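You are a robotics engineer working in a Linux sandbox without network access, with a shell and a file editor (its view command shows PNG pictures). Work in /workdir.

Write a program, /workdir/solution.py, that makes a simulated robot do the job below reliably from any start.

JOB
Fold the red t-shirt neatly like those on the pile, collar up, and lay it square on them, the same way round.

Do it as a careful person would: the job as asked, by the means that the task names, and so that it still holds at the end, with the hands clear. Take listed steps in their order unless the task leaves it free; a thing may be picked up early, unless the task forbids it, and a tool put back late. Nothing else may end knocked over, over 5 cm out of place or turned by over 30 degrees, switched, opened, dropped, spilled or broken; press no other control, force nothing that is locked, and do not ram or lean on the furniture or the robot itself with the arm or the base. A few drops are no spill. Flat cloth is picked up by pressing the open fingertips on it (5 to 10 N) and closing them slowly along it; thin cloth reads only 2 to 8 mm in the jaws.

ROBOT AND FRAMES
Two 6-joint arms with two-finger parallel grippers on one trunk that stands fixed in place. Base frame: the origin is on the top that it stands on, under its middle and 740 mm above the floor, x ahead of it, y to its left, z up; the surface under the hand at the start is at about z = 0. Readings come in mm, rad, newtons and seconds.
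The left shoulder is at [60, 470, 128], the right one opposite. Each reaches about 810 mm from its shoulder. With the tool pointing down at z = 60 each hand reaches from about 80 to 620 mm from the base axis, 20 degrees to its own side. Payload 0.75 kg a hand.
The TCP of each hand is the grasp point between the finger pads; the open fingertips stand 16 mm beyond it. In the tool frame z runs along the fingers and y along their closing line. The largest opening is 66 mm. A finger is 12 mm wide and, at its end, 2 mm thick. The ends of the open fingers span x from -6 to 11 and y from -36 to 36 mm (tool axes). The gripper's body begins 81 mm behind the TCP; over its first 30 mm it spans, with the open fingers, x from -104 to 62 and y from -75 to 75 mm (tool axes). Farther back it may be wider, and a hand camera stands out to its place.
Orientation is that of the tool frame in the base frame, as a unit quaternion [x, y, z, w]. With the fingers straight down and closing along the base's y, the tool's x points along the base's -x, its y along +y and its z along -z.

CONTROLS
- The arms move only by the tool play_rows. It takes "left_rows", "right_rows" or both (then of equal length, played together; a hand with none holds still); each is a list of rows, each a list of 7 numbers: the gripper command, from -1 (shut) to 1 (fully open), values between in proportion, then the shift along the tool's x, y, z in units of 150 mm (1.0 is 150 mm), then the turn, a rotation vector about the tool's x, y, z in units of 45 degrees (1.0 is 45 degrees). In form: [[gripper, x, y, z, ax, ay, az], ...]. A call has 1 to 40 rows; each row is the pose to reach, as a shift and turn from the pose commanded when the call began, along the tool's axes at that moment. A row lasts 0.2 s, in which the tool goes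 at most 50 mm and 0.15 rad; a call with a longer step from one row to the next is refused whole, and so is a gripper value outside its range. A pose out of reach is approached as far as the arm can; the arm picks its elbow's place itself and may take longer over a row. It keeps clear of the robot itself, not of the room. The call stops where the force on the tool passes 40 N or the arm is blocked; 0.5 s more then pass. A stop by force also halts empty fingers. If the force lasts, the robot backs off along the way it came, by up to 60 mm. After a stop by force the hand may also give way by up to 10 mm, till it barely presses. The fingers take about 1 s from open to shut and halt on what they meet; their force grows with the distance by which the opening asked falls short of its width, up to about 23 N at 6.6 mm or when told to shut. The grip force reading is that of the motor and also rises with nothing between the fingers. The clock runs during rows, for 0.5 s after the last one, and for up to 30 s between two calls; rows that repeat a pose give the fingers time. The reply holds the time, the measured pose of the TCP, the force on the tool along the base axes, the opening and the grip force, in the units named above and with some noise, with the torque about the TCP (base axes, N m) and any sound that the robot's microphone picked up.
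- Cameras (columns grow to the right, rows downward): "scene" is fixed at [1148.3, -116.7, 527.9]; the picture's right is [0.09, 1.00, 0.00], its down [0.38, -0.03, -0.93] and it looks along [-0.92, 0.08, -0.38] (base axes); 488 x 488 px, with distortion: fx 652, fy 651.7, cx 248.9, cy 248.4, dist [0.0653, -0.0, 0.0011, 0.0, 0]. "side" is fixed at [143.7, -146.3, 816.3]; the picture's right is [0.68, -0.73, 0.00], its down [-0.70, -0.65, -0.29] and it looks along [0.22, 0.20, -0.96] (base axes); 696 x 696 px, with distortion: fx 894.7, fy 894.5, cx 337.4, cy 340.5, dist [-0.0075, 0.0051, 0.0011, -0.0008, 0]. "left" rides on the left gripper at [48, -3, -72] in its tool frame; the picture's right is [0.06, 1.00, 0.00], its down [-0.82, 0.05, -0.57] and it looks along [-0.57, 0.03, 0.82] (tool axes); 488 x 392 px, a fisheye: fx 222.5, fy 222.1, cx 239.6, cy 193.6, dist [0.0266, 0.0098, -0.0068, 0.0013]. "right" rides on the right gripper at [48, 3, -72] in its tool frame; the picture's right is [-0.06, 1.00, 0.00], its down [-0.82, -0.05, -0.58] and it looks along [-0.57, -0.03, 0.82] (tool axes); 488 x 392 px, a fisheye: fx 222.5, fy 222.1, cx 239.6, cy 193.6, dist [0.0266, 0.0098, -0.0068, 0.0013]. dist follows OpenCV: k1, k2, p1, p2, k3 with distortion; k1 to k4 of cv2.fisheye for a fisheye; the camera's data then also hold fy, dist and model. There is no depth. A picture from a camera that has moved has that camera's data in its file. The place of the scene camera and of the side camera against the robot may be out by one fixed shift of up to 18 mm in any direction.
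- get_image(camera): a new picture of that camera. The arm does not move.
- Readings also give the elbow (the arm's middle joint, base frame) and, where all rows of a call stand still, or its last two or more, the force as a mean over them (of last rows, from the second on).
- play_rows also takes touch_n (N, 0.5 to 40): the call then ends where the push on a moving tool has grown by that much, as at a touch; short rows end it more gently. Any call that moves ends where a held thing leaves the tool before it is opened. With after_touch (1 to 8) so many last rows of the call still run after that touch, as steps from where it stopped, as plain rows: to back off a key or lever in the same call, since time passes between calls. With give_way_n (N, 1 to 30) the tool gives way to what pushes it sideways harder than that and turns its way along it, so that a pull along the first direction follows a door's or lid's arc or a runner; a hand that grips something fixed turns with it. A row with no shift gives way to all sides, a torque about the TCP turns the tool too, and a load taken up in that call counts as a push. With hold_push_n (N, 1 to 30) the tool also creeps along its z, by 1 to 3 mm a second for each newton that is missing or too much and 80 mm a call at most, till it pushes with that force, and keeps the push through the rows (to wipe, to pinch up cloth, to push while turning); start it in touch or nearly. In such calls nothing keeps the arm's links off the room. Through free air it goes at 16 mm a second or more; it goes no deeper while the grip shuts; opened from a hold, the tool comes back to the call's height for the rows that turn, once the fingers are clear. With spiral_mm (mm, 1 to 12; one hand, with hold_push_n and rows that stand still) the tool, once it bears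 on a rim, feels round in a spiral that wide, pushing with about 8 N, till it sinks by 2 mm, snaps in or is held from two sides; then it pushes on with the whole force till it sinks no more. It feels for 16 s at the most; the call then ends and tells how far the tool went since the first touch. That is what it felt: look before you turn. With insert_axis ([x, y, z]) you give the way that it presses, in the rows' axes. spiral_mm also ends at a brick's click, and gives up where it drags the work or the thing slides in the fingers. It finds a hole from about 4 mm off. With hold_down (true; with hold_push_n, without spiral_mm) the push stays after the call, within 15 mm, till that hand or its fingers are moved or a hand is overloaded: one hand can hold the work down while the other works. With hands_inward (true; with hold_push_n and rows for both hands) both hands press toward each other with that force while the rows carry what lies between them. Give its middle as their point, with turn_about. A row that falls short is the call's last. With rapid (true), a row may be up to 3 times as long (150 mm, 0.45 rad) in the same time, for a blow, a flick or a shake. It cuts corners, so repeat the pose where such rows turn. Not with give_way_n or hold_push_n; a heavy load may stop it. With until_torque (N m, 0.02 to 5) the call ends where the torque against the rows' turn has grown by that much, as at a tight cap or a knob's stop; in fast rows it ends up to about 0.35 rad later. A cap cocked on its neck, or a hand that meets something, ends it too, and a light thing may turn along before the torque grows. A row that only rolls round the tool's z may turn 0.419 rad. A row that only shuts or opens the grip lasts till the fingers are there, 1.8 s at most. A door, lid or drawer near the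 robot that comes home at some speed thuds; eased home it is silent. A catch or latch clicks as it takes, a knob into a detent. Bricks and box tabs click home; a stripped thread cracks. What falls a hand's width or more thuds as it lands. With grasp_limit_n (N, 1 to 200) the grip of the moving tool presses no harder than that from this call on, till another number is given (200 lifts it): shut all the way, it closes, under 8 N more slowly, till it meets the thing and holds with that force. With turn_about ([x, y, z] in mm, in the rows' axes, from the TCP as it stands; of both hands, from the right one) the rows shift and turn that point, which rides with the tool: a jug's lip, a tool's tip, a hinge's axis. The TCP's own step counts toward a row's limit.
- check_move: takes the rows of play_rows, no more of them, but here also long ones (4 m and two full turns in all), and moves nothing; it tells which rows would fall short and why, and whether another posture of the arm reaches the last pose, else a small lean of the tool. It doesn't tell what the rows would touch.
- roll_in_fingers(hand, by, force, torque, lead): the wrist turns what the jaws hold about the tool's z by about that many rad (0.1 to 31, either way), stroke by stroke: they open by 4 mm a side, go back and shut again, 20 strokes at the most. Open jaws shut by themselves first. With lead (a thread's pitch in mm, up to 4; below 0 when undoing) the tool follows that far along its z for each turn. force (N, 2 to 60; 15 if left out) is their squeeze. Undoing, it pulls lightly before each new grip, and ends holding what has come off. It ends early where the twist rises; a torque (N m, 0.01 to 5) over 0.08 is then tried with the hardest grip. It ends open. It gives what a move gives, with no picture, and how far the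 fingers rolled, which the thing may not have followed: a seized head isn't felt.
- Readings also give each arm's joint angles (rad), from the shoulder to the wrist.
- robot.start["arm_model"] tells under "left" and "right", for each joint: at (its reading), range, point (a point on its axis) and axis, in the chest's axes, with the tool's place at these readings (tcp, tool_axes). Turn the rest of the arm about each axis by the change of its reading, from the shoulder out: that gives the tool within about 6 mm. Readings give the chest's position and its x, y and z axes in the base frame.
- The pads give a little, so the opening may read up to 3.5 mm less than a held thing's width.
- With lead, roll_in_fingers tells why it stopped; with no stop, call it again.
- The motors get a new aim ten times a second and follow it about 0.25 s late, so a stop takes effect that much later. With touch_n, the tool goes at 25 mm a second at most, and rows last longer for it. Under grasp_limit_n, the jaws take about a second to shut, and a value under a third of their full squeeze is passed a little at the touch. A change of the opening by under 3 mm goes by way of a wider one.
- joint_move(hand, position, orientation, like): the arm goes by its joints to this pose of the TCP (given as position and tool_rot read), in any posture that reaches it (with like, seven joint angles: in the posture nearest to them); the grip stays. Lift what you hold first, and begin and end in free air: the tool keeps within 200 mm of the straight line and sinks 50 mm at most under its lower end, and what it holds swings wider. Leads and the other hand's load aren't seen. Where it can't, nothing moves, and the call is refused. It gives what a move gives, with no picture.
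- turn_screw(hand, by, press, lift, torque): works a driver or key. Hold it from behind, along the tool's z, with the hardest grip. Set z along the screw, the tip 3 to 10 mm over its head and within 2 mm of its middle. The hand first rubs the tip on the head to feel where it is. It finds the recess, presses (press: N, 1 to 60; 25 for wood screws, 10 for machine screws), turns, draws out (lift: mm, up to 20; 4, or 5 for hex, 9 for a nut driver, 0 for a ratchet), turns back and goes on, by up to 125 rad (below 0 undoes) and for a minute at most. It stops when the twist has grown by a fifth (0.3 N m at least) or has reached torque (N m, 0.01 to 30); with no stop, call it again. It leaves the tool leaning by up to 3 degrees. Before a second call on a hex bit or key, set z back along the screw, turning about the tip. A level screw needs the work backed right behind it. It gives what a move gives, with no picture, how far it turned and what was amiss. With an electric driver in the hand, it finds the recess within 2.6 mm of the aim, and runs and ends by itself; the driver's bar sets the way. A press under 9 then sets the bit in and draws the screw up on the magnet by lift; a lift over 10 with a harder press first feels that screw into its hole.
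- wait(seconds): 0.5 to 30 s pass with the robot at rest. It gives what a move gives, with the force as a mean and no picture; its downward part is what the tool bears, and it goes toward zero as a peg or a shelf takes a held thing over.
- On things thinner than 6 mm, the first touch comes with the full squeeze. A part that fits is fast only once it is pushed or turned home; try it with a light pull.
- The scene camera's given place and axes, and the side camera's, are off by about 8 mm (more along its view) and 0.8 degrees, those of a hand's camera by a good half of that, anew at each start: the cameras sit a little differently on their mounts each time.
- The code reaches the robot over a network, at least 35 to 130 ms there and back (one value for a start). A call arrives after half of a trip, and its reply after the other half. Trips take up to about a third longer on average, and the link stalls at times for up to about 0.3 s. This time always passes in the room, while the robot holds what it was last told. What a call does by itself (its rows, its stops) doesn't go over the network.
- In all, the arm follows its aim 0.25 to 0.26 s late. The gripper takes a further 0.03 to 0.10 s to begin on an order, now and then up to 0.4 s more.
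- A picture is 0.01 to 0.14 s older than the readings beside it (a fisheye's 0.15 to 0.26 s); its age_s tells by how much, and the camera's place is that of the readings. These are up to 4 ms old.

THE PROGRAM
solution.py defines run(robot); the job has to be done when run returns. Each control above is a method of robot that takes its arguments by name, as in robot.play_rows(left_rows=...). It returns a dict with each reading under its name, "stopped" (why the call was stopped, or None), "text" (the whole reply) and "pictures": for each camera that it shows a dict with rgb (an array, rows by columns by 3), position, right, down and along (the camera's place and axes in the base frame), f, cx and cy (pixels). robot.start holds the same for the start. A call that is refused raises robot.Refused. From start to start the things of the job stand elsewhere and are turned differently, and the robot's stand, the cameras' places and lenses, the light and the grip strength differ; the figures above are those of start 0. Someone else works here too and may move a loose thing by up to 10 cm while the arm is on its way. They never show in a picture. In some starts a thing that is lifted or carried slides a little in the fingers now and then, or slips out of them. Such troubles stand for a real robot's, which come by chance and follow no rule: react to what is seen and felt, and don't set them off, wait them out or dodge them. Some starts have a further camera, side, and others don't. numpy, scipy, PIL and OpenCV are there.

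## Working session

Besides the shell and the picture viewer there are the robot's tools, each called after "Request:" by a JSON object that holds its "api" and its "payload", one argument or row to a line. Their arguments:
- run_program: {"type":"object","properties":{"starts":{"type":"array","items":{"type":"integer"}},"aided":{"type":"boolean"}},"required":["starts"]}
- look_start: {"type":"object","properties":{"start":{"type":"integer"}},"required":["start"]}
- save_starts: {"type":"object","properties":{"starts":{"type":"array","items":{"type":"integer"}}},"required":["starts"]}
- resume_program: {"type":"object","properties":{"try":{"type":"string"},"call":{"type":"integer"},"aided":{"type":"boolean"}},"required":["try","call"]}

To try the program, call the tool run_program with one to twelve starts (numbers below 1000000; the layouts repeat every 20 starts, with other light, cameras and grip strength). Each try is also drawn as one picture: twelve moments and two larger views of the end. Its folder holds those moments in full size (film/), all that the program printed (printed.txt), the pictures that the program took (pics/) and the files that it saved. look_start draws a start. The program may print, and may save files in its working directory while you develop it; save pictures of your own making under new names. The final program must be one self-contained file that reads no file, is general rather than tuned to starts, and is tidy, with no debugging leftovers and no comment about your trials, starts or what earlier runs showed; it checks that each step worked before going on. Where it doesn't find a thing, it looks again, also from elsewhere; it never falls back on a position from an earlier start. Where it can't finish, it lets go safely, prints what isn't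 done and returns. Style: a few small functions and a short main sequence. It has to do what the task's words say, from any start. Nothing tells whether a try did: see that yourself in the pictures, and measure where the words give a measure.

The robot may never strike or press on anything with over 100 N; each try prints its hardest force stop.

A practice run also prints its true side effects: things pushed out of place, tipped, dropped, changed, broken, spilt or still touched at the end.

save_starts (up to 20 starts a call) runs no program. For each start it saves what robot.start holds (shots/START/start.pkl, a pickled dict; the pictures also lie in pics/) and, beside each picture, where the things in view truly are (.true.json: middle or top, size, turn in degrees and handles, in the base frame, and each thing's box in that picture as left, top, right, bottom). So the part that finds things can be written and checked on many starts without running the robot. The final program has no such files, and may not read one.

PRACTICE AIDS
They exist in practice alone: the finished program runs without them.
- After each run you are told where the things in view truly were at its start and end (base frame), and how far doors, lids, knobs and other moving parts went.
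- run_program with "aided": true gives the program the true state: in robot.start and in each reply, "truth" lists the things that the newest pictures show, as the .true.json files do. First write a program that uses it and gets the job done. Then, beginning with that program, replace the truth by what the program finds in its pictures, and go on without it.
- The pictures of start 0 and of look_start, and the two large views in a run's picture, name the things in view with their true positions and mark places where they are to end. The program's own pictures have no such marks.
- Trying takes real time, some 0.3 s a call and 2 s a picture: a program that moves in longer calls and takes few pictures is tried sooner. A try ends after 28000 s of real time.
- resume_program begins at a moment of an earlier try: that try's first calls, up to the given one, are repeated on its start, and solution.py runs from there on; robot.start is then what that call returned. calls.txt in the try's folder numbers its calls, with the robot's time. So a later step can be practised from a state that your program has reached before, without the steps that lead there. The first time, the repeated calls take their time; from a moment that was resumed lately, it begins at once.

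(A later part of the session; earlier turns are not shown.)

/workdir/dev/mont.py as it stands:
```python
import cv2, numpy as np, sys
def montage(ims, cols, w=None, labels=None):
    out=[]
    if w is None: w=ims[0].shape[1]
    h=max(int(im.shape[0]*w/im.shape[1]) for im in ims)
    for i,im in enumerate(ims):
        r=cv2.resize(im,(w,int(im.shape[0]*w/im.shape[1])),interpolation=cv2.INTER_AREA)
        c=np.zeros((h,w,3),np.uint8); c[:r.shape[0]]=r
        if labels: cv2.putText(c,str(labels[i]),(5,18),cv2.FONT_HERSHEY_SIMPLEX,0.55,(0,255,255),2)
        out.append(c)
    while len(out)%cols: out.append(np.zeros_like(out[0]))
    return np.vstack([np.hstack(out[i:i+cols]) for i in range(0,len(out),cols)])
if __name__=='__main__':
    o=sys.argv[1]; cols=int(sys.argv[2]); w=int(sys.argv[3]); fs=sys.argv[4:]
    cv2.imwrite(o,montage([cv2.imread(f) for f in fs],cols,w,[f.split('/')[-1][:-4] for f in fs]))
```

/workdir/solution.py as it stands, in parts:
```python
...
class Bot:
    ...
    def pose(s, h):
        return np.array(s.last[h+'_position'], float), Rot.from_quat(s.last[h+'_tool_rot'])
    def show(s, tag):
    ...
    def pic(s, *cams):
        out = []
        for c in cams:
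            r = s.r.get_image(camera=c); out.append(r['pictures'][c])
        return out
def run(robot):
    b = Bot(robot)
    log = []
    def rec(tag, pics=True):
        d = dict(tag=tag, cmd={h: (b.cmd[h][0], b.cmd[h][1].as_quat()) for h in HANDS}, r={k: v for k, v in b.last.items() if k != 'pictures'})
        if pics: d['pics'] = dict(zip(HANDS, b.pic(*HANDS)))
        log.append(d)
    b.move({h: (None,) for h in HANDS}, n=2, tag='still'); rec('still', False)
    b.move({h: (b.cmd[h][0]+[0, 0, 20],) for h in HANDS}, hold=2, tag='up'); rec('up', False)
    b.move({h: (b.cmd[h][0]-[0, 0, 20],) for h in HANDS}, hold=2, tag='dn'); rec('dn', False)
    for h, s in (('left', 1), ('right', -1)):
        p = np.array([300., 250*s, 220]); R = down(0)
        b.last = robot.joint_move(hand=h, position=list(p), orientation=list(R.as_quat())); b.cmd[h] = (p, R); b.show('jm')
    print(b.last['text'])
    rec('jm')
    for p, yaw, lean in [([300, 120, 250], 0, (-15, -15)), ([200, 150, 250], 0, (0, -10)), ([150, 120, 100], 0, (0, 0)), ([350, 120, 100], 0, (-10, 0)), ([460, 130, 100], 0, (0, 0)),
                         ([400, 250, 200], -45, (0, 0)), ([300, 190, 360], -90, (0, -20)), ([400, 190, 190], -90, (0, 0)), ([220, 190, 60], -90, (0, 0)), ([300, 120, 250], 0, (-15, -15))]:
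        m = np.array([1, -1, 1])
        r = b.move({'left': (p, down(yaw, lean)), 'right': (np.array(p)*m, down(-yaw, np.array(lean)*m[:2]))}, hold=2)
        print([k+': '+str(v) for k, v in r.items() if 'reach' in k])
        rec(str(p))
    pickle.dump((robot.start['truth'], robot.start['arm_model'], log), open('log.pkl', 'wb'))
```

```bash
cd /workdir; cat > dev/core.py <<'E'
import cv2
import numpy as np
from scipy.ndimage import map_coordinates
from scipy.spatial.transform import Rotation as Rot

HANDS = ("left", "right")
UP = np.array([0.0, 0.0, 1.0])
TIP = 16.0
SAG = np.radians([0, 0.7, 0.5, 0, 0, 0])


def unit(v):
    return np.asarray(v, float) / (np.linalg.norm(v) + 1e-12)


def heading(angle):
    return np.array([np.cos(angle), np.sin(angle), 0.0])


def wrap(angle):
    return (angle + np.pi) % (2 * np.pi) - np.pi


def tool(yaw, pitch=0.0, roll=0.0):
    """Fingers down, closing across heading(yaw); pitch points them along it, roll to its left."""
    return Rot.from_euler("ZXY", [yaw, roll, np.pi - pitch])


def shifted(pose, twist):
    return pose[0] + twist[:3], Rot.from_rotvec(twist[3:]) * pose[1]


class Arm:
    def __init__(self, name, start):
        model = start["arm_model"][name]
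        points = np.array(model["point"], float)
        self.name = name
        self.shoulder = points[1] + start["chest position"]
        self.upper = np.linalg.norm(points[3] - points[1])
        self.fore = np.linalg.norm(points[5] - points[3])
        self.hand = np.linalg.norm(model["tcp"] - points[5])
        self.error = np.zeros(12)
        self.grip = 1.0

    def joints(self, pose):
        along = pose[1].apply(UP)
        wrist = pose[0] - self.hand * along
        d = wrist - self.shoulder
        span = np.linalg.norm(d)
        rise = np.arcsin(d[2] / span) + np.arccos(
            min(1.0, (self.upper**2 + span**2 - self.fore**2) / (2 * self.upper * span)))
        out = unit([d[0], d[1], 0])
        elbow = self.shoulder + self.upper * (np.cos(rise) * out + np.sin(rise) * UP)
        fore, side = unit(wrist - elbow), np.cross(UP, out)
        axes = np.array([UP, side, side, fore, unit(np.cross(fore, along)), along])
        return np.array([self.shoulder, self.shoulder, elbow, wrist, wrist, wrist]), axes

    def jacobian(self, pose, point):
        places, axes = self.joints(pose)
        return np.vstack([np.cross(axes, point - places).T, axes.T])

    def read_pose(self, reply):
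        return np.array(reply[self.name + "_position"], float), Rot.from_quat(reply[self.name + "_tool_rot"])

    def true_pose(self, reply):
        pose = self.read_pose(reply)
        return shifted(pose, self.jacobian(pose, pose[0]) @ self.error[:6])

    def command(self, pose):
        return shifted(pose, -self.jacobian(pose, pose[0]) @ (self.error[:6] + SAG))

    def camera_map(self, reply):
        pose = self.read_pose(reply)
        axes = pose[1].as_matrix()
        return np.hstack([self.jacobian(pose, reply["pictures"][self.name]["position"]), np.kron(np.eye(2), axes)])

    def strain(self, pose):
        """span, bend, pole gap"""
        pose = self.command(pose)
        places, axes = self.joints(pose)
        span = np.linalg.norm(places[3] - self.shoulder)
        bend = np.arccos(np.clip(axes[3] @ axes[5], -1, 1))
        body = pose[0] + pose[1].apply(BODY)
        t = np.linspace(0, 1, 8)[:, None]
        links = np.vstack([places[2] + t * (places[3] - places[2]), places[3] + t * (pose[0] - places[3])])
        gap = min(np.hypot(*body.T[:2]).min() - 16, np.hypot(*links.T[:2]).min() - 60)
        return span, bend, gap, body[:, 2].min()


BODY = np.array([[x, y, z] for x in np.linspace(-104, 62, 8) for y in np.linspace(-75, 75, 7) for z in (-81, -111)])


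def project(pic, points, twist=np.zeros(6)):
    axes = Rot.from_rotvec(twist[3:]).apply(np.array([pic["right"], pic["down"], pic["along"]]))
    q = (points - pic["position"] - twist[:3]) @ axes.T
    k = pic["dist"]
    if pic["model"] == "fisheye":
        r = np.hypot(q[..., 0], q[..., 1]) + 1e-9
        t = np.minimum(np.arctan2(r, q[..., 2]), 1.5)
        s = t * (1 + t**2 * (k[0] + t**2 * (k[1] + t**2 * (k[2] + t**2 * k[3])))) / r
        x, y = q[..., 0] * s, q[..., 1] * s
    else:
        z = np.maximum(q[..., 2], 1e-3)
        a, b = q[..., 0] / z, q[..., 1] / z
        r2 = np.minimum(a * a + b * b, 2.0)
        s = 1 + r2 * (k[0] + r2 * (k[1] + r2 * k[4]))
        x = a * s + 2 * k[2] * a * b + k[3] * (r2 + 2 * a * a)
        y = b * s + k[2] * (r2 + 2 * b * b) + 2 * k[3] * a * b
    return np.stack([pic["f"] * x + pic["cx"], pic["fy"] * y + pic["cy"]], -1)


def mirrored(half):
    return np.array(half + [(u, -v) for u, v in half[-2:0:-1]], float)


SHIRT = mirrored([(1, 0), (-2, 28), (-8, 45), (-14, 54), (-3, 66), (9, 100), (25, 138), (53, 196), (88, 252),
                  (98, 257), (189, 202), (173, 166), (435, 166), (435, 0)])


def edge_points(outline, step=8.0):
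    points, normals = [], []
    for a, b in zip(outline, np.roll(outline, -1, 0)):
        n = max(1, int(np.linalg.norm(b - a) / step))
        t = unit(b - a)
        points += [a + (b - a) * (i + 0.5) / n for i in range(n)]
        normals += [[-t[1], t[0]]] * n
    return np.array(points), np.array(normals)


def placed(place, points, z):
    c, s = np.cos(place[2]), np.sin(place[2])
    points = np.asarray(points, float)
    u, v = points[..., 0], points[..., 1]
    return np.stack([place[0] + c * u - s * v, place[1] + s * u + c * v, np.full(u.shape, float(z))], -1)


def colours(pic):
    f = cv2.GaussianBlur(pic["rgb"].astype(np.float32), (0, 0), 0.7)
    return (f[..., 0] - f[..., 1:].mean(2)) / (f.sum(2) + 30), f.mean(2)


def edge_offsets(maps, at, normal, reach):
    s = np.arange(-reach - 3, reach + 3.1, 0.5)
    q = at[:, None] + s[None, :, None] * normal[:, None]
    red, light = (map_coordinates(m, [q[..., 1], q[..., 0]], order=1) for m in maps)
    edge = (red[:, :-1] > 0.08) & (red[:, 1:] <= 0.08)
    edge &= (np.roll(light, -6, 1) > 100)[:, :-1] & (np.roll(red, 5, 1) > 0.12)[:, :-1]
    edge[:, :6] = edge[:, -6:] = False
    i, j = np.arange(len(at)), np.where(edge, np.abs(s[:-1]), 1e9).argmin(1)
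    return s[j] + 0.5 * (red[i, j] - 0.08) / (red[i, j] - red[i, j + 1] + 1e-9), edge.any(1)


def fit_outline(pic, outline, z, place, twist, spread):
    """Fit [camera twist (6), place (3)] to the outline; returns change, information, count, error."""
    maps = colours(pic)
    points, normals = edge_points(outline)
    along = np.c_[normals[:, 1], -normals[:, 0]]
    prior = np.linalg.inv(spread)
    x = np.zeros(9)

    def seen(x, p=points):
        return project(pic, placed(place + x[6:], p, z), twist + x[:6])

    for reach in (30, 22, 15, 10, 6, 4):
        at = seen(x)
        t = seen(x, points + along) - at
        normal = np.c_[-t[:, 1], t[:, 0]] / (np.linalg.norm(t, axis=1)[:, None] + 1e-9)
        normal *= np.sign((normal * (seen(x, points + normals) - at)).sum(1))[:, None]
        d, ok = edge_offsets(maps, at, normal, reach)
        if ok.sum() < 15:
            return x, np.zeros((9, 9)), np.zeros(9), 0, 99.0
        steps = np.array([0.1] * 3 + [1e-4] * 3 + [0.1, 0.1, 1e-4])
        J = np.stack([((seen(x + e) - at) * normal).sum(1) for e in np.diag(steps)], 1)[ok] / steps
        d = d[ok] + J @ x
        for scale in (reach, reach / 3, reach / 3, reach / 3):
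            w = 1 / (1 + ((d - J @ x) / scale) ** 2) / 4
            x = np.linalg.solve(J.T @ (J * w[:, None]) + prior, J.T @ (w * d))
    miss = np.abs(d - J @ x)
    return x, J.T @ (J * w[:, None]), J.T @ (w * d), int((miss < 1.5).sum()), float(np.median(miss))


class Rig:
    def __init__(self, robot):
        self.robot = robot
        self.reply = robot.start
        self.arms = {h: Arm(h, robot.start) for h in HANDS}
        one = [0.017, 0.012, 0.012, 0.045, 0.03, 0.03, 3.5, 3.5, 3.5, 0.005, 0.005, 0.005]
        self.spread = np.diag(np.array(one + one + [30, 30, 0.1]) ** 2)
        self.aim = {}

    def pose(self, h):
        return self.arms[h].true_pose(self.reply)

    def survey(self, h, outline, z, place):
        reply = self.robot.get_image(camera=h)
        arm, k = self.arms[h], 12 * HANDS.index(h)
        H = np.zeros((9, 27))
        H[:6, k:k + 12] = arm.camera_map(reply)
        H[6:, 24:] = np.eye(3)
        slack = np.diag(np.array([2, 2, 2, 0.005, 0.005, 0.005, 0.1, 0.1, 1e-4]) ** 2)
        S = H @ self.spread @ H.T + slack
        x, info, _, count, miss = fit_outline(reply["pictures"][h], outline, z, place, H[:6, k:k + 12] @ arm.error, S)
        log("survey", h, count, round(miss, 2), x[:3].round(1), np.degrees(x[3:6]).round(1), x[6:8].round(1))
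        if count < 30 or miss > 0.9:
            return None
        gain = self.spread @ H.T @ np.linalg.inv(S)
        self.spread = self.spread - gain @ (S - np.linalg.inv(np.linalg.inv(S) + info)) @ gain.T
        change = gain @ x
        for i, hand in enumerate(HANDS):
            self.arms[hand].error += change[12 * i:12 * i + 12]
        return place + change[24:]

    def play(self, paths, resume=False, **options):
        """paths: hand -> [(position, rotation, grip)], true poses."""
        for first in range(0, len(next(iter(paths.values()))), 40):
            rows = {}
            for h, path in paths.items():
                arm = self.arms[h]
                p0, r0 = arm.command(self.aim[h] if (resume or first) and h in self.aim else self.pose(h))
                rows[h + "_rows"] = []
                for p, r, grip in path[first:first + 40]:
                    self.aim[h], arm.grip = (p, r), grip
                    p, r = arm.command((p, r))
                    row = np.r_[grip, r0.inv().apply(p - p0) / 150, (r0.inv() * r).as_rotvec() / (np.pi / 4)]
                    rows[h + "_rows"].append(row.tolist())
            self.reply = self.robot.play_rows(**rows, **options)
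            show(self, paths)
            if self.reply["stopped"]:
                self.aim = {}
                break
        return self.reply

    def move(self, goals, step=30.0, rows=1, hold=0, resume=False, **options):
        """goals: hand -> [(position, rotation, grip)]"""
        now = {h: (*(self.aim[h] if resume and h in self.aim else self.pose(h)), self.arms[h].grip) for h in goals}
        paths = {h: [] for h in goals}
        for legs in zip(*goals.values()):
            legs = {h: [a if b is None else b for a, b in zip(now[h], leg)] for h, leg in zip(goals, legs)}
            turns = {h: (now[h][1].inv() * legs[h][1]).as_rotvec() for h in goals}
            n = int(np.ceil(max([rows] + [np.linalg.norm(legs[h][0] - now[h][0]) / step for h in goals]
                                + [np.linalg.norm(t) / 0.13 for t in turns.values()])))
            for h in goals:
                (p0, r0, g0), (p1, _, g1) = now[h], legs[h]
                paths[h] += [(p0 + f * (p1 - p0), r0 * Rot.from_rotvec(f * turns[h]), g0 + f * (g1 - g0))
                             for f in np.arange(1, n + 1) / n]
            now = legs
        return self.play({h: path + path[-1:] * hold for h, path in paths.items()}, resume, **options)

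    def fingers(self, grips, **options):
        """rows that stand still"""
        rows = {h + "_rows": [[float(g), 0, 0, 0, 0, 0, 0] for g in gs] for h, gs in grips.items()}
        for h, gs in grips.items():
            self.arms[h].grip = gs[-1]
        self.reply = self.robot.play_rows(**rows, **options)
        show(self, grips)
        return self.reply
E
cat > dev/dbg.py <<'E'
import time, pickle
_T0 = time.time()
def log(*a):
    with open('log.txt', 'a') as f: print(*a, file=f)
def show(rig, hands):
    r = rig.reply
    o = 't=%.1f real=%.0f' % (r['t'], time.time()-_T0)
    for h in hands:
        p, R = rig.pose(h)
        e = (p-rig.aim[h][0]).round(0) if h in rig.aim else ''
        o += ' | %s %s e=%s F=%s w=%.1f' % (h[0], p.round(0), e, np.round(r[h+'_force']), r[h+'_grip_width'])
    log(o, r['stopped'] or '', [k+': '+str(v) for k, v in r.items() if 'reach' in k] or '')
def true_things(r):
    o = {}
    for t in r.get('truth', []):
        o['shirt' if t['name'] == 'red t-shirt' else ('top' if t['centre'][2] > 20 else 'low')] = t
    return o
def true_place(t):
    c = np.array(t['own_corners'])[:, :2]; n = np.array(t['neck'])[:2]; u = (c[0]+c[1])/2-n
    return np.array([*n, np.arctan2(u[1], u[0])])
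def snap(rig, tag, cams=('scene',)):
    for c in cams:
        try: r = rig.robot.get_image(camera=c)
        except Exception: continue
        cv2.imwrite('s_%s_%s.png' % (tag, c), r['pictures'][c]['rgb'][:, :, ::-1])
        t = true_things(r).get('shirt')
    if t: log('SNAP', tag, {k: v for k, v in t.items() if k in ('centre', 'own_corners', 'neck', 'top_z')})
E
cat > dev/mk.sh <<'E'
#!/bin/bash
cat /workdir/dev/core.py /workdir/dev/dbg.py "$@" > /workdir/solution.py
E
cat > dev/e3.py <<'E'
rad = np.radians
def cost(arm, pose):
    span, bend, gap, low = arm.strain(pose)
    return (max(0, span-580)/5)**2 + (max(0, np.degrees(bend)-120)/3)**2 + (max(0, 25-gap)/5)**2 + (max(0, 25-low)/5)**2
def at_tip(point, R):
    return point - TIP*R.apply(UP), R
def best_grip(arm, point, yaw):
    out = []
    for dy in (-20, -10, 0, 10, 20):
        for pitch in range(-30, 41, 5):
            R = tool(yaw+rad(dy), rad(pitch)); p, _ = at_tip(point, R)
            out.append(((pitch/20)**2+(dy/15)**2+max(cost(arm, (p, R)), cost(arm, (p+40*UP, R))), rad(dy), rad(pitch)))
    return min(out)
HALF = 92.
def plan(rig, place):
    yaw = (place[2]+np.pi/2) % np.pi-np.pi/2
    res = []
    for side in (1, -1):
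        pts = placed(place, [(40, side*HALF), (408, side*HALF)], 2)
        for hs in (HANDS, HANDS[::-1]):
            g = [best_grip(rig.arms[h], p, yaw) for h, p in zip(hs, pts)]
            res.append((g[0][0]+g[1][0], side, hs, g))
    return min(res), yaw
def calibrate(rig, place):
    m = {'left': 1, 'right': -1}
    for p, yaw, pitch, roll in [([300, 130, 250], 0, -15, -15), ([280, 190, 340], -80, 20, 0), ([400, 190, 190], -90, 0, 0), ([200, 150, 200], 0, 0, 0)]:
        rig.move({h: [(np.array([p[0], p[1]*m[h], p[2]], float), tool(rad(yaw*m[h]), rad(pitch), rad(roll*m[h])), 1.)] for h in HANDS}, step=45, hold=1)
        for h in HANDS:
            q = rig.survey(h, SHIRT, 3, place)
            if q is not None: place = q
    return place
def pinch(rig, hands, opening, push=7):
    rig.fingers({h: [opening]*6 for h in hands}, hold_push_n=push)
    rig.fingers({h: list(np.linspace(opening, -1, 4)[1:]) for h in hands}, hold_push_n=push)
def fold_sides(rig, place, pile, P):
    (c, side, hs, g), yaw = plan(rig, place)
    log('plan', c, side, hs, np.degrees([x[1:] for x in g]))
    pts = placed(place, [(40, side*HALF), (408, side*HALF)], 2)
    poses = {h: at_tip(p, tool(yaw+x[1], x[2])) for h, p, x in zip(hs, pts, g)}
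    op = P['open']
    mid = {h: np.array([poses[h][0][0], rig.pose(h)[0][1], 150]) for h in hs}
    rig.move({h: [(mid[h], None, op), (p+60*UP, R, op)] for h, (p, R) in poses.items()}, step=40)
    rig.move({h: [(p-8*R.apply(UP), R, op)] for h, (p, R) in poses.items()}, step=15)
    pinch(rig, hs, op)
    snap(rig, '1pinch', ('scene', 'side'))
    tips = {h: rig.pose(h)[0]+TIP*rig.pose(h)[1].apply(UP) for h in hs}
    d = tips['left']-tips['right']; L = np.hypot(*d[:2])+P['tension']; a0 = np.arctan2(d[1], d[0]); c0 = (tips['left']+tips['right'])/2
    turn = wrap(np.pi/2-a0)
    front = Rot.from_rotvec(turn*UP).apply(-side*heading(place[2]+np.pi/2))[0]
    front = np.sign(front)
    sg = np.sign(pile[1]); yc = sg*min(0, abs(pile[1])-135-235)
    xc = 290
    log('line', L, np.degrees(turn), front, yc)
    inward = {h: np.sign(heading(yaw+turn)[1])*(-1 if h == 'left' else 1) for h in hs}
    def state(c, f, lean=None, roll=0., grip=-1.):
        out = {}
        for h, x in zip(hs, g):
            pitch = x[2]*(1-f)+f*inward[h]*rad(lean)
            y = yaw+f*turn+x[1]*(1-f)
            R = tool(y, pitch, roll*np.sign(heading(yaw+turn+np.pi/2)[0])*front)
            out[h] = (*at_tip(c+(0.5 if h == 'left' else -0.5)*L*heading(a0+f*turn), R), grip)
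        return out
    def go(states, **k):
        log('cost', [round(max(cost(rig.arms[h], s[h][:2]) for s in states), 1) for h in hs])
        return rig.move({h: [s[h] for s in states] for h in hs}, **k)
    s = lambda t, z: np.array([xc+front*(HALF-t), yc, z])
    top = s(185, 365)
    lift = [state(c0+25*UP, 0, 0)]+[state(c0+25*UP+f*(top-c0-25*UP), f, 25) for f in np.linspace(0, 1, 9)[1:]]
    go(lift, step=25, hold=4)
    snap(rig, '2hang', ('scene', 'side'))
    go([state(s(P['over'], 170), 1, 10)], step=15, resume=True)
    snap(rig, '3turn', ('scene', 'side'))
    go([state(s(110, 90), 1, 10, rad(P['roll']/2))], step=15, resume=True)
    snap(rig, '4mid', ('scene',))
    go([state(s(175, 12), 1, 10, rad(P['roll']))], step=12, resume=True)
    snap(rig, '5down', ('scene', 'side'))
    rig.fingers({h: [-0.4] for h in hs})
    go([state(s(215, 55), 1, 10, rad(P['roll']), -0.4), state(s(215, 120), 1, 10, 0, -0.4)], step=15, resume=True)
    rig.move({h: [(np.array([280, 330*m, 230.]), None, 1.)] for h, m in (('left', 1), ('right', -1))}, step=45)
    snap(rig, '6done', ('scene', 'side', 'left', 'right'))
def run(robot):
    T = true_things(robot.start); rig = Rig(robot)
    if 'top' not in T: T = {**T, **true_things(robot.get_image(camera='left'))}
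    tp = true_place(T['shirt'])
    place = calibrate(rig, tp+[5, -5, 0.02])
    log('place error', (place-tp)[:2], np.degrees(place[2]-tp[2]))
    P = dict(open=0.6, tension=0, over=-15, roll=30)
    fold_sides(rig, place, np.array(T['top']['centre']), P)
    pickle.dump({h: a.error for h, a in rig.arms.items()}, open('cal.pkl', 'wb'))
E
dev/mk.sh dev/e3.py; python3 -c "
exec(open('solution.py').read())
print(tool(0).as_matrix().round(2), tool(0,.3).apply(UP), tool(0,0,.3).apply(UP))
p,n=edge_points(SHIRT); print(((p-p.mean(0))*n).sum())"
```

```text
[[-1.  0.  0.]
 [ 0.  1.  0.]
 [-0.  0. -1.]] [ 0.29552021  0.         -0.95533649] [ 1.22464680e-16  2.95520207e-01 -9.55336489e-01]
38152.81386886404
```

Request:
{"api": "run_program", "payload": {
  "starts": [9,3,13],
  "aided": true
}}

```text
start 9: the program crashed; ended at 1 s after 2 calls; force stops 0; side effects: none; picture: runs/004_start9/film.png
truly, at the start (base frame, mm): red t-shirt middle [258.0, -15.0, 2.0], its own corners (two of the hem, then the upper outer ends) [[497.0, -171.0, 2.0], [481.0, 162.0, 2.0], [131.0, 231.0, 3.0], [155.0, -273.0, 3.0]], the middle of its top edge [55.0, -25.0, 2.0], 100% lying open; folded red t-shirt middle [344.0, 394.0, 31.0], turned 70.0 degrees; folded red t-shirt middle [349.0, 399.0, 10.0], turned 68.0 degrees
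truly, at the end (base frame, mm): red t-shirt middle [258.0, -15.0, 2.0], its own corners (two of the hem, then the upper outer ends) [[497.0, -171.0, 2.0], [481.0, 162.0, 2.0], [131.0, 231.0, 3.0], [155.0, -273.0, 3.0]], the middle of its top edge [55.0, -25.0, 2.0], 100% lying open; folded red t-shirt middle [344.0, 394.0, 31.0], turned 70.0 degrees; folded red t-shirt middle [349.0, 399.0, 10.0], turned 68.0 degrees
Traceback (most recent call last):
  File "solution.py", line 368, in run
    place = calibrate(rig, tp+[5, -5, 0.02])
  File "solution.py", line 312, in calibrate
    q = rig.survey(h, SHIRT, 3, place)
  File "solution.py", line 198, in survey
    H[:6, k:k + 12] = arm.camera_map(reply)
                      ~~~~~~~~~~~~~~^^^^^^^
  File "solution.py", line 73, in camera_map
    pose = self.read_pose(reply)
  File "solution.py", line 63, in read_pose
    return np.array(reply[self.name + "_position"], float), Rot.from_quat(reply[self.name + "_tool_rot"])
                    ~~~~~^^^^^^^^^^^^^^^^^^^^^^^^^
KeyError: 'left_position'

start 3: the program crashed; ended at 2 s after 2 calls; force stops 0; side effects: none; picture: runs/004_start3/film.png
truly, at the start (base frame, mm): red t-shirt middle [269.0, 44.0, 2.0], its own corners (two of the hem, then the upper outer ends) [[480.0, -148.0, 2.0], [518.0, 182.0, 2.0], [184.0, 308.0, 3.0], [126.0, -194.0, 3.0]], the middle of its top edge [67.0, 67.0, 2.0], 100% lying open; folded red t-shirt middle [334.0, 392.0, 31.0], turned 80.0 degrees; folded red t-shirt middle [337.0, 405.0, 10.0], turned 78.0 degrees
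truly, at the end (base frame, mm): red t-shirt middle [269.0, 44.0, 2.0], its own corners (two of the hem, then the upper outer ends) [[480.0, -148.0, 2.0], [518.0, 182.0, 2.0], [184.0, 308.0, 3.0], [126.0, -194.0, 3.0]], the middle of its top edge [67.0, 67.0, 2.0], 100% lying open; folded red t-shirt middle [334.0, 392.0, 31.0], turned 80.0 degrees; folded red t-shirt middle [337.0, 405.0, 10.0], turned 78.0 degrees
Traceback (most recent call last):
  File "solution.py", line 368, in run
    place = calibrate(rig, tp+[5, -5, 0.02])
  File "solution.py", line 312, in calibrate
    q = rig.survey(h, SHIRT, 3, place)
  File "solution.py", line 198, in survey
    H[:6, k:k + 12] = arm.camera_map(reply)
                      ~~~~~~~~~~~~~~^^^^^^^
  File "solution.py", line 73, in camera_map
    pose = self.read_pose(reply)
  File "solution.py", line 63, in read_pose
    return np.array(reply[self.name + "_position"], float), Rot.from_quat(reply[self.name + "_tool_rot"])
                    ~~~~~^^^^^^^^^^^^^^^^^^^^^^^^^
KeyError: 'left_position'

start 13: the program crashed; ended at 1 s after 2 calls; force stops 0; side effects: none; picture: runs/004_start13/film.png
truly, at the start (base frame, mm): red t-shirt middle [257.0, 45.0, 2.0], its own corners (two of the hem, then the upper outer ends) [[506.0, -93.0, 2.0], [467.0, 238.0, 2.0], [113.0, 283.0, 3.0], [173.0, -219.0, 3.0]], the middle of its top edge [55.0, 22.0, 2.0], 100% lying open; folded red t-shirt middle [329.0, 444.0, 31.0], turned 92.0 degrees; folded red t-shirt middle [329.0, 452.0, 10.0], turned 89.0 degrees
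truly, at the end (base frame, mm): red t-shirt middle [257.0, 45.0, 2.0], its own corners (two of the hem, then the upper outer ends) [[506.0, -93.0, 2.0], [467.0, 238.0, 2.0], [113.0, 283.0, 3.0], [173.0, -219.0, 3.0]], the middle of its top edge [55.0, 22.0, 2.0], 100% lying open; folded red t-shirt middle [329.0, 444.0, 31.0], turned 92.0 degrees; folded red t-shirt middle [329.0, 452.0, 10.0], turned 89.0 degrees
Traceback (most recent call last):
  File "solution.py", line 368, in run
    place = calibrate(rig, tp+[5, -5, 0.02])
  File "solution.py", line 312, in calibrate
    q = rig.survey(h, SHIRT, 3, place)
  File "solution.py", line 198, in survey
    H[:6, k:k + 12] = arm.camera_map(reply)
                      ~~~~~~~~~~~~~~^^^^^^^
  File "solution.py", line 73, in camera_map
    pose = self.read_pose(reply)
  File "solution.py", line 63, in read_pose
    return np.array(reply[self.name + "_position"], float), Rot.from_quat(reply[self.name + "_tool_rot"])
                    ~~~~~^^^^^^^^^^^^^^^^^^^^^^^^^
KeyError: 'left_position'
```

```bash
cd /workdir; cat runs/004_start9/log.txt; grep -E 'place|plan|SNAP 6|cost' runs/004_start{3,13}/log.txt -h; python3 dev/mont.py view/a.png 5 380 $(for s in 9 3 13; do ls runs/004_start$s/s_{1,2,3,5,6}*_scene.png; done) $(for s in 9 3 13; do ls runs/004_start$s/s_6*_side.png; done)
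```

```text
t=1.4 real=1 | l [301. 130. 246.] e=[ 1. -0. -4.] F=[ 6. -7.  4.] w=66.0 | r [ 306. -128.  247.] e=[ 6.  2. -3.] F=[7. 7. 3.] w=65.9  ls: cannot access 'runs/004_start9/s_1*_scene.png': No such file or directory
ls: cannot access 'runs/004_start9/s_2*_scene.png': No such file or directory
ls: cannot access 'runs/004_start9/s_3*_scene.png': No such file or directory
ls: cannot access 'runs/004_start9/s_5*_scene.png': No such file or directory
ls: cannot access 'runs/004_start9/s_6*_scene.png': No such file or directory
ls: cannot access 'runs/004_start3/s_1*_scene.png': No such file or directory
ls: cannot access 'runs/004_start3/s_2*_scene.png': No such file or directory
ls: cannot access 'runs/004_start3/s_3*_scene.png': No such file or directory
ls: cannot access 'runs/004_start3/s_5*_scene.png': No such file or directory
ls: cannot access 'runs/004_start3/s_6*_scene.png': No such file or directory
ls: cannot access 'runs/004_start13/s_1*_scene.png': No such file or directory
ls: cannot access 'runs/004_start13/s_2*_scene.png': No such file or directory
ls: cannot access 'runs/004_start13/s_3*_scene.png': No such file or directory
ls: cannot access 'runs/004_start13/s_5*_scene.png': No such file or directory
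ls: cannot access 'runs/004_start13/s_6*_scene.png': No such file or directory
ls: cannot access 'runs/004_start9/s_6*_side.png': No such file or directory
ls: cannot access 'runs/004_start3/s_6*_side.png': No such file or directory
ls: cannot access 'runs/004_start13/s_6*_side.png': No such file or directory
Traceback (most recent call last):
  File "/workdir/dev/mont.py", line 15, in <module>
    cv2.imwrite(o,montage([cv2.imread(f) for f in fs],cols,w,[f.split('/')[-1][:-4] for f in fs]))
                  ~~~~~~~^^^^^^^^^^^^^^^^^^^^^^^^^^^^^^^^^^^^^^^^^^^^^^^^^^^^^^^^^^^^^^^^^^^^^^^^
  File "/workdir/dev/mont.py", line 5, in montage
    h=max(int(im.shape[0]*w/im.shape[1]) for im in ims)
ValueError: max() iterable argument is empty
```

View /workdir/view/a.png

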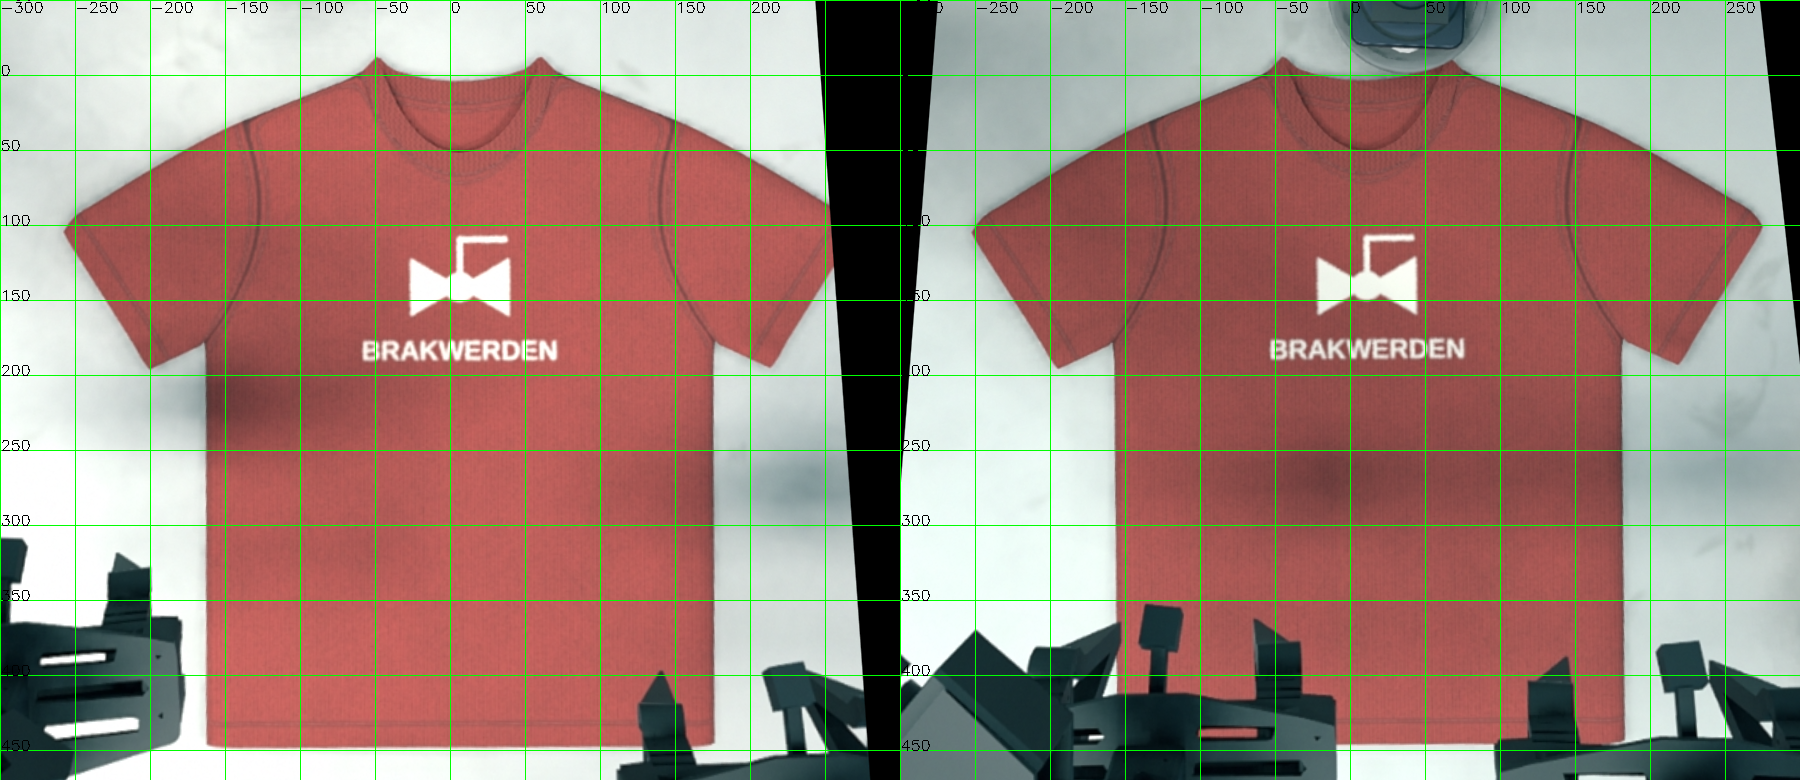

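```bash
cd /workdir; python3 - <<'E'
s=open('dev/core.py').read()
s=s.replace('''    def camera_map(self, reply):
        pose = self.read_pose(reply)
        axes = pose[1].as_matrix()
        return np.hstack([self.jacobian(pose, reply["pictures"][self.name]["position"]), np.kron(np.eye(2), axes)])''','''    def camera_map(self, reply, pic):
        pose = self.read_pose(reply)
        return np.hstack([self.jacobian(pose, pic["position"]), np.kron(np.eye(2), pose[1].as_matrix())])''')
s=s.replace('''        reply = self.robot.get_image(camera=h)
''','''        pic = self.robot.get_image(camera=h)["pictures"][h]
''').replace('arm.camera_map(reply)','arm.camera_map(self.reply, pic)').replace('fit_outline(reply["pictures"][h],','fit_outline(pic,')
open('dev/core.py','w').write(s)
E
dev/mk.sh dev/e3.py; rm view/a.png
```

```text
(no output)
```

Request:
{"api": "run_program", "payload": {
  "starts": [9,3,13],
  "aided": true
}}

```text
start 9: the program ran to its end; ended at 50 s after 36 calls; force stops 0; side effects: none; picture: runs/005_start9/film.png
truly, at the start (base frame, mm): red t-shirt middle [258.0, -15.0, 2.0], its own corners (two of the hem, then the upper outer ends) [[497.0, -171.0, 2.0], [481.0, 162.0, 2.0], [131.0, 231.0, 3.0], [155.0, -273.0, 3.0]], the middle of its top edge [55.0, -25.0, 2.0], 100% lying open; folded red t-shirt middle [344.0, 394.0, 31.0], turned 70.0 degrees; folded red t-shirt middle [349.0, 399.0, 10.0], turned 68.0 degrees
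truly, at the end (base frame, mm): red t-shirt middle [297.0, -21.0, 9.0], its own corners (two of the hem, then the upper outer ends) [[312.0, 203.0, 2.0], [249.0, 199.0, 2.0], [355.0, -142.0, 15.0], [273.0, -88.0, 1.0]], the middle of its top edge [306.0, -221.0, 2.0], 51% lying open; folded red t-shirt middle [344.0, 394.0, 31.0], turned 70.0 degrees; folded red t-shirt middle [349.0, 399.0, 10.0], turned 68.0 degrees

start 3: the program ran to its end; ended at 42 s after 36 calls; force stops 0; side effects: none; picture: runs/005_start3/film.png
truly, at the start (base frame, mm): red t-shirt middle [269.0, 44.0, 2.0], its own corners (two of the hem, then the upper outer ends) [[480.0, -148.0, 2.0], [518.0, 182.0, 2.0], [184.0, 308.0, 3.0], [126.0, -194.0, 3.0]], the middle of its top edge [67.0, 67.0, 2.0], 100% lying open; folded red t-shirt middle [334.0, 392.0, 31.0], turned 80.0 degrees; folded red t-shirt middle [337.0, 405.0, 10.0], turned 78.0 degrees
truly, at the end (base frame, mm): red t-shirt middle [300.0, 24.0, 9.0], its own corners (two of the hem, then the upper outer ends) [[265.0, -204.0, 2.0], [314.0, -201.0, 2.0], [269.0, 108.0, 1.0], [349.0, 145.0, 9.0]], the middle of its top edge [310.0, 221.0, 2.0], 50% lying open; folded red t-shirt middle [334.0, 392.0, 31.0], turned 80.0 degrees; folded red t-shirt middle [337.0, 405.0, 10.0], turned 78.0 degrees

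start 13: the program ran to its end; ended at 46 s after 36 calls; force stops 0; side effects: none; picture: runs/005_start13/film.png
truly, at the start (base frame, mm): red t-shirt middle [257.0, 45.0, 2.0], its own corners (two of the hem, then the upper outer ends) [[506.0, -93.0, 2.0], [467.0, 238.0, 2.0], [113.0, 283.0, 3.0], [173.0, -219.0, 3.0]], the middle of its top edge [55.0, 22.0, 2.0], 100% lying open; folded red t-shirt middle [329.0, 444.0, 31.0], turned 92.0 degrees; folded red t-shirt middle [329.0, 452.0, 10.0], turned 89.0 degrees
truly, at the end (base frame, mm): red t-shirt middle [295.0, 26.0, 9.0], its own corners (two of the hem, then the upper outer ends) [[254.0, -201.0, 2.0], [318.0, -200.0, 2.0], [254.0, 111.0, 1.0], [344.0, 138.0, 9.0]], the middle of its top edge [302.0, 223.0, 2.0], 52% lying open; folded red t-shirt middle [329.0, 444.0, 31.0], turned 92.0 degrees; folded red t-shirt middle [329.0, 452.0, 10.0], turned 89.0 degrees
```

```bash
cd /workdir; cat runs/005_start9/log.txt; grep -E 'place|plan|SNAP 6|cost' runs/005_start{3,13}/log.txt -h; python3 dev/mont.py view/a.png 6 320 $(for s in 9 3 13; do ls runs/005_start$s/s_{1,2,3,5,6}*_scene.png runs/005_start$s/s_6*_side.png; done)
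```

```text
t=1.4 real=1 | l [302. 130. 246.] e=[ 2. -0. -4.] F=[ 6. -7.  4.] w=66.0 | r [ 305. -128.  247.] e=[ 5.  2. -3.] F=[6. 7. 3.] w=65.9  
survey left 135 0.17 [ 3.5  1.1 -5. ] [ 1.4 -1.3  0.6] [ 2.9 13.7]
survey right 138 0.17 [-2.2 -0.9  2.9] [ 0.2 -0.8  1.3] [-1.7  3. ]
t=4.8 real=6 | l [279. 189. 343.] e=[-1. -1.  3.] F=[ 3. -4.  4.] w=66.0 | r [ 276. -191.  342.] e=[-4. -1.  2.] F=[4. 4. 3.] w=65.9  
survey left 166 0.19 [-1.8 -0.5 -0.9] [-0.6  0.7  0.5] [-1.9 -4.7]
survey right 170 0.17 [ 0.4 -1.1 -0.8] [-0.1  0.2 -0.2] [-1.7 -0.1]
t=6.7 real=9 | l [400. 193. 194.] e=[0. 3. 4.] F=[-6.  4. -3.] w=66.0 | r [ 397. -192.  188.] e=[-3. -2. -2.] F=[-5. -5. -2.] w=65.9  
survey left 159 0.17 [ 0.1 -1.1  1.3] [ 0.  -0.1  0.5] [-1.3 -0.3]
survey right 162 0.21 [-0.3 -0.7  2.1] [-0.1  0.4  0. ] [-0.2 -2.1]
t=10.3 real=15 | l [201. 147. 195.] e=[ 1. -3. -5.] F=[ 3. -6.  3.] w=66.0 | r [ 205. -150.  200.] e=[ 5. -0. -0.] F=[4. 7. 2.] w=65.9  
survey left 100 0.3 [ 1.3  0.  -2.3] [0.1 0.4 0.3] [-0.5 -0.1]
survey right 113 0.31 [-1.1  1.4 -1.9] [0.  0.2 0. ] [ 0.4 -0.7]
place error [0.9934243  3.81325534] -0.6013574765420977
plan 0.0625 1 ('right', 'left') [[ 0. -5.]
 [ 0.  0.]]
t=14.0 real=22 | r [95. 71. 79.] e=[ 1. -1.  1.] F=[ -0. -10.  -1.] w=52.9 | l [461.  89.  81.] e=[1. 4. 3.] F=[-8.  8. -1.] w=52.4  
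t=15.3 real=23 | r [94. 76. 35.] e=[-1.  4.  9.] F=[-0.  2.  4.] w=52.9 | l [460.  83.  31.] e=[-0. -3.  5.] F=[1. 0. 2.] w=52.4  
t=17.1 real=32 | r [94. 77. 20.] e=[-1.  5. -6.] F=[ 1.  3. 11.] w=53.1 | l [461.  81.  18.] e=[ 1. -5. -8.] F=[ 1. -0. 12.] w=52.6  
t=29.2 real=134 | r [94. 78. 20.] e=[-1.  6. -6.] F=[ 1.  0. 11.] w=4.3 | l [461.  79.  18.] e=[ 1. -6. -8.] F=[ 5. -4. 10.] w=3.2  
SNAP 1pinch {'centre': [256.0, -4.0, 3.0], 'top_z': 25.0, 'own_corners': [[492.0, -149.0, 2.0], [482.0, 134.0, 5.0], [127.0, 209.0, 3.0], [149.0, -247.0, 2.0]], 'neck': [54.0, 3.0, 2.0]}
line 369.0587364076995 89.8661362526193 1.0 0.0
cost [np.float64(35.4), 0.0]
t=36.0 real=195 | r [ 196. -189.  375.] e=[-1.  3. -4.] F=[-2. -2. -4.] w=4.0 | l [203. 187. 375.] e=[ 6. -4. -4.] F=[ 0. -2. -2.] w=3.3  
SNAP 2hang {'centre': [200.0, -24.0, 254.0], 'top_z': 377.0, 'own_corners': [[204.0, 201.0, 132.0], [182.0, 199.0, 315.0], [182.0, -144.0, 225.0], [233.0, -127.0, 37.0]], 'neck': [201.0, -219.0, 282.0]}
cost [0.0, 0.0]
t=40.5 real=229 | r [ 390. -187.  181.] e=[-7.  0. -5.] F=[-6. -4. -4.] w=4.0 | l [390. 187. 182.] e=[-7. -0. -4.] F=[-5.  4. -2.] w=3.3  
SNAP 3turn {'centre': [373.0, -22.0, 76.0], 'top_z': 184.0, 'own_corners': [[319.0, 202.0, 2.0], [376.0, 202.0, 113.0], [373.0, -144.0, 27.0], [274.0, -89.0, 2.0]], 'neck': [394.0, -223.0, 83.0]}
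cost [0.0, 0.0]
t=43.4 real=249 | r [ 270. -187.  102.] e=[ 2.  0. -3.] F=[5. 7. 0.] w=4.0 | l [268. 187. 101.] e=[ 0. -0. -4.] F=[ 4. -6. -0.] w=3.3  
SNAP 4mid {'centre': [314.0, -22.0, 31.0], 'top_z': 102.0, 'own_corners': [[316.0, 202.0, 2.0], [274.0, 201.0, 30.0], [362.0, -143.0, 15.0], [274.0, -89.0, 1.0]], 'neck': [320.0, -224.0, 19.0]}
cost [0.0, 0.0]
t=45.0 real=260 | r [ 230. -188.   62.] e=[31. -1. 37.] F=[1. 4. 2.] w=4.0 | l [235. 187.  69.] e=[36. -0. 43.] F=[ 0. -0.  3.] w=3.3  ['left hand out of reach, approached as far as the arm can: row 5 (row 5: joint 6 at its end (1 is at the shoulder); short by 7.0 mm and 0.017 rad)']
SNAP 5down {'centre': [299.0, -22.0, 18.0], 'top_z': 69.0, 'own_corners': [[312.0, 203.0, 2.0], [248.0, 201.0, 2.0], [355.0, -143.0, 15.0], [274.0, -89.0, 1.0]], 'neck': [307.0, -221.0, 2.0]}
t=46.3 real=270 | r [ 230. -189.   61.] e=[31. -1. 36.] F=[1. 3. 1.] w=20.2 | l [234. 187.  68.] e=[35. -0. 42.] F=[-0. -2.  3.] w=20.2  
cost [0.0, 0.0]
t=48.7 real=273 | r [ 210. -188.  172.] e=[42. -1. 36.] F=[-3. -4. -3.] w=20.2 | l [217. 190. 178.] e=[50.  2. 42.] F=[-3.  4. -1.] w=20.2  
t=50.1 real=274 | l [280. 330. 227.] e=[ 0.  0. -3.] F=[ 0. -0. -3.] w=65.7 | r [ 280. -326.  225.] e=[-0.  4. -5.] F=[ 0.  1. -3.] w=65.3  
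SNAP 6done {'centre': [297.0, -21.0, 9.0], 'top_z': 28.0, 'own_corners': [[312.0, 203.0, 2.0], [249.0, 199.0, 2.0], [355.0, -142.0, 15.0], [273.0, -88.0, 1.0]], 'neck': [306.0, -221.0, 2.0]}
place error [-4.60474178 -0.16095379] -0.05325427108802977
plan 0.09165249780415786 -1 ('left', 'right') [[ 0. -5.]
cost [np.float64(44.0), np.float64(0.0)]
cost [0.0, 0.0]
cost [0.0, 0.0]
cost [0.0, 0.0]
cost [0.0, 0.0]
SNAP 6done {'centre': [300.0, 24.0, 9.0], 'top_z': 25.0, 'own_corners': [[265.0, -204.0, 2.0], [314.0, -201.0, 2.0], [269.0, 108.0, 1.0], [349.0, 145.0, 9.0]], 'neck': [310.0, 221.0, 2.0]}
place error [ 1.83928665 -1.09436639] -0.10592766872022875
plan 0.6472239387650488 -1 ('left', 'right') [[ 0. -5.]
cost [np.float64(28.5), np.float64(1.7)]
cost [0.0, 0.0]
cost [0.0, 0.0]
cost [0.0, 0.0]
cost [0.0, 0.0]
SNAP 6done {'centre': [295.0, 26.0, 9.0], 'top_z': 29.0, 'own_corners': [[254.0, -201.0, 2.0], [318.0, -200.0, 2.0], [254.0, 111.0, 1.0], [344.0, 138.0, 9.0]], 'neck': [302.0, 223.0, 2.0]}
```

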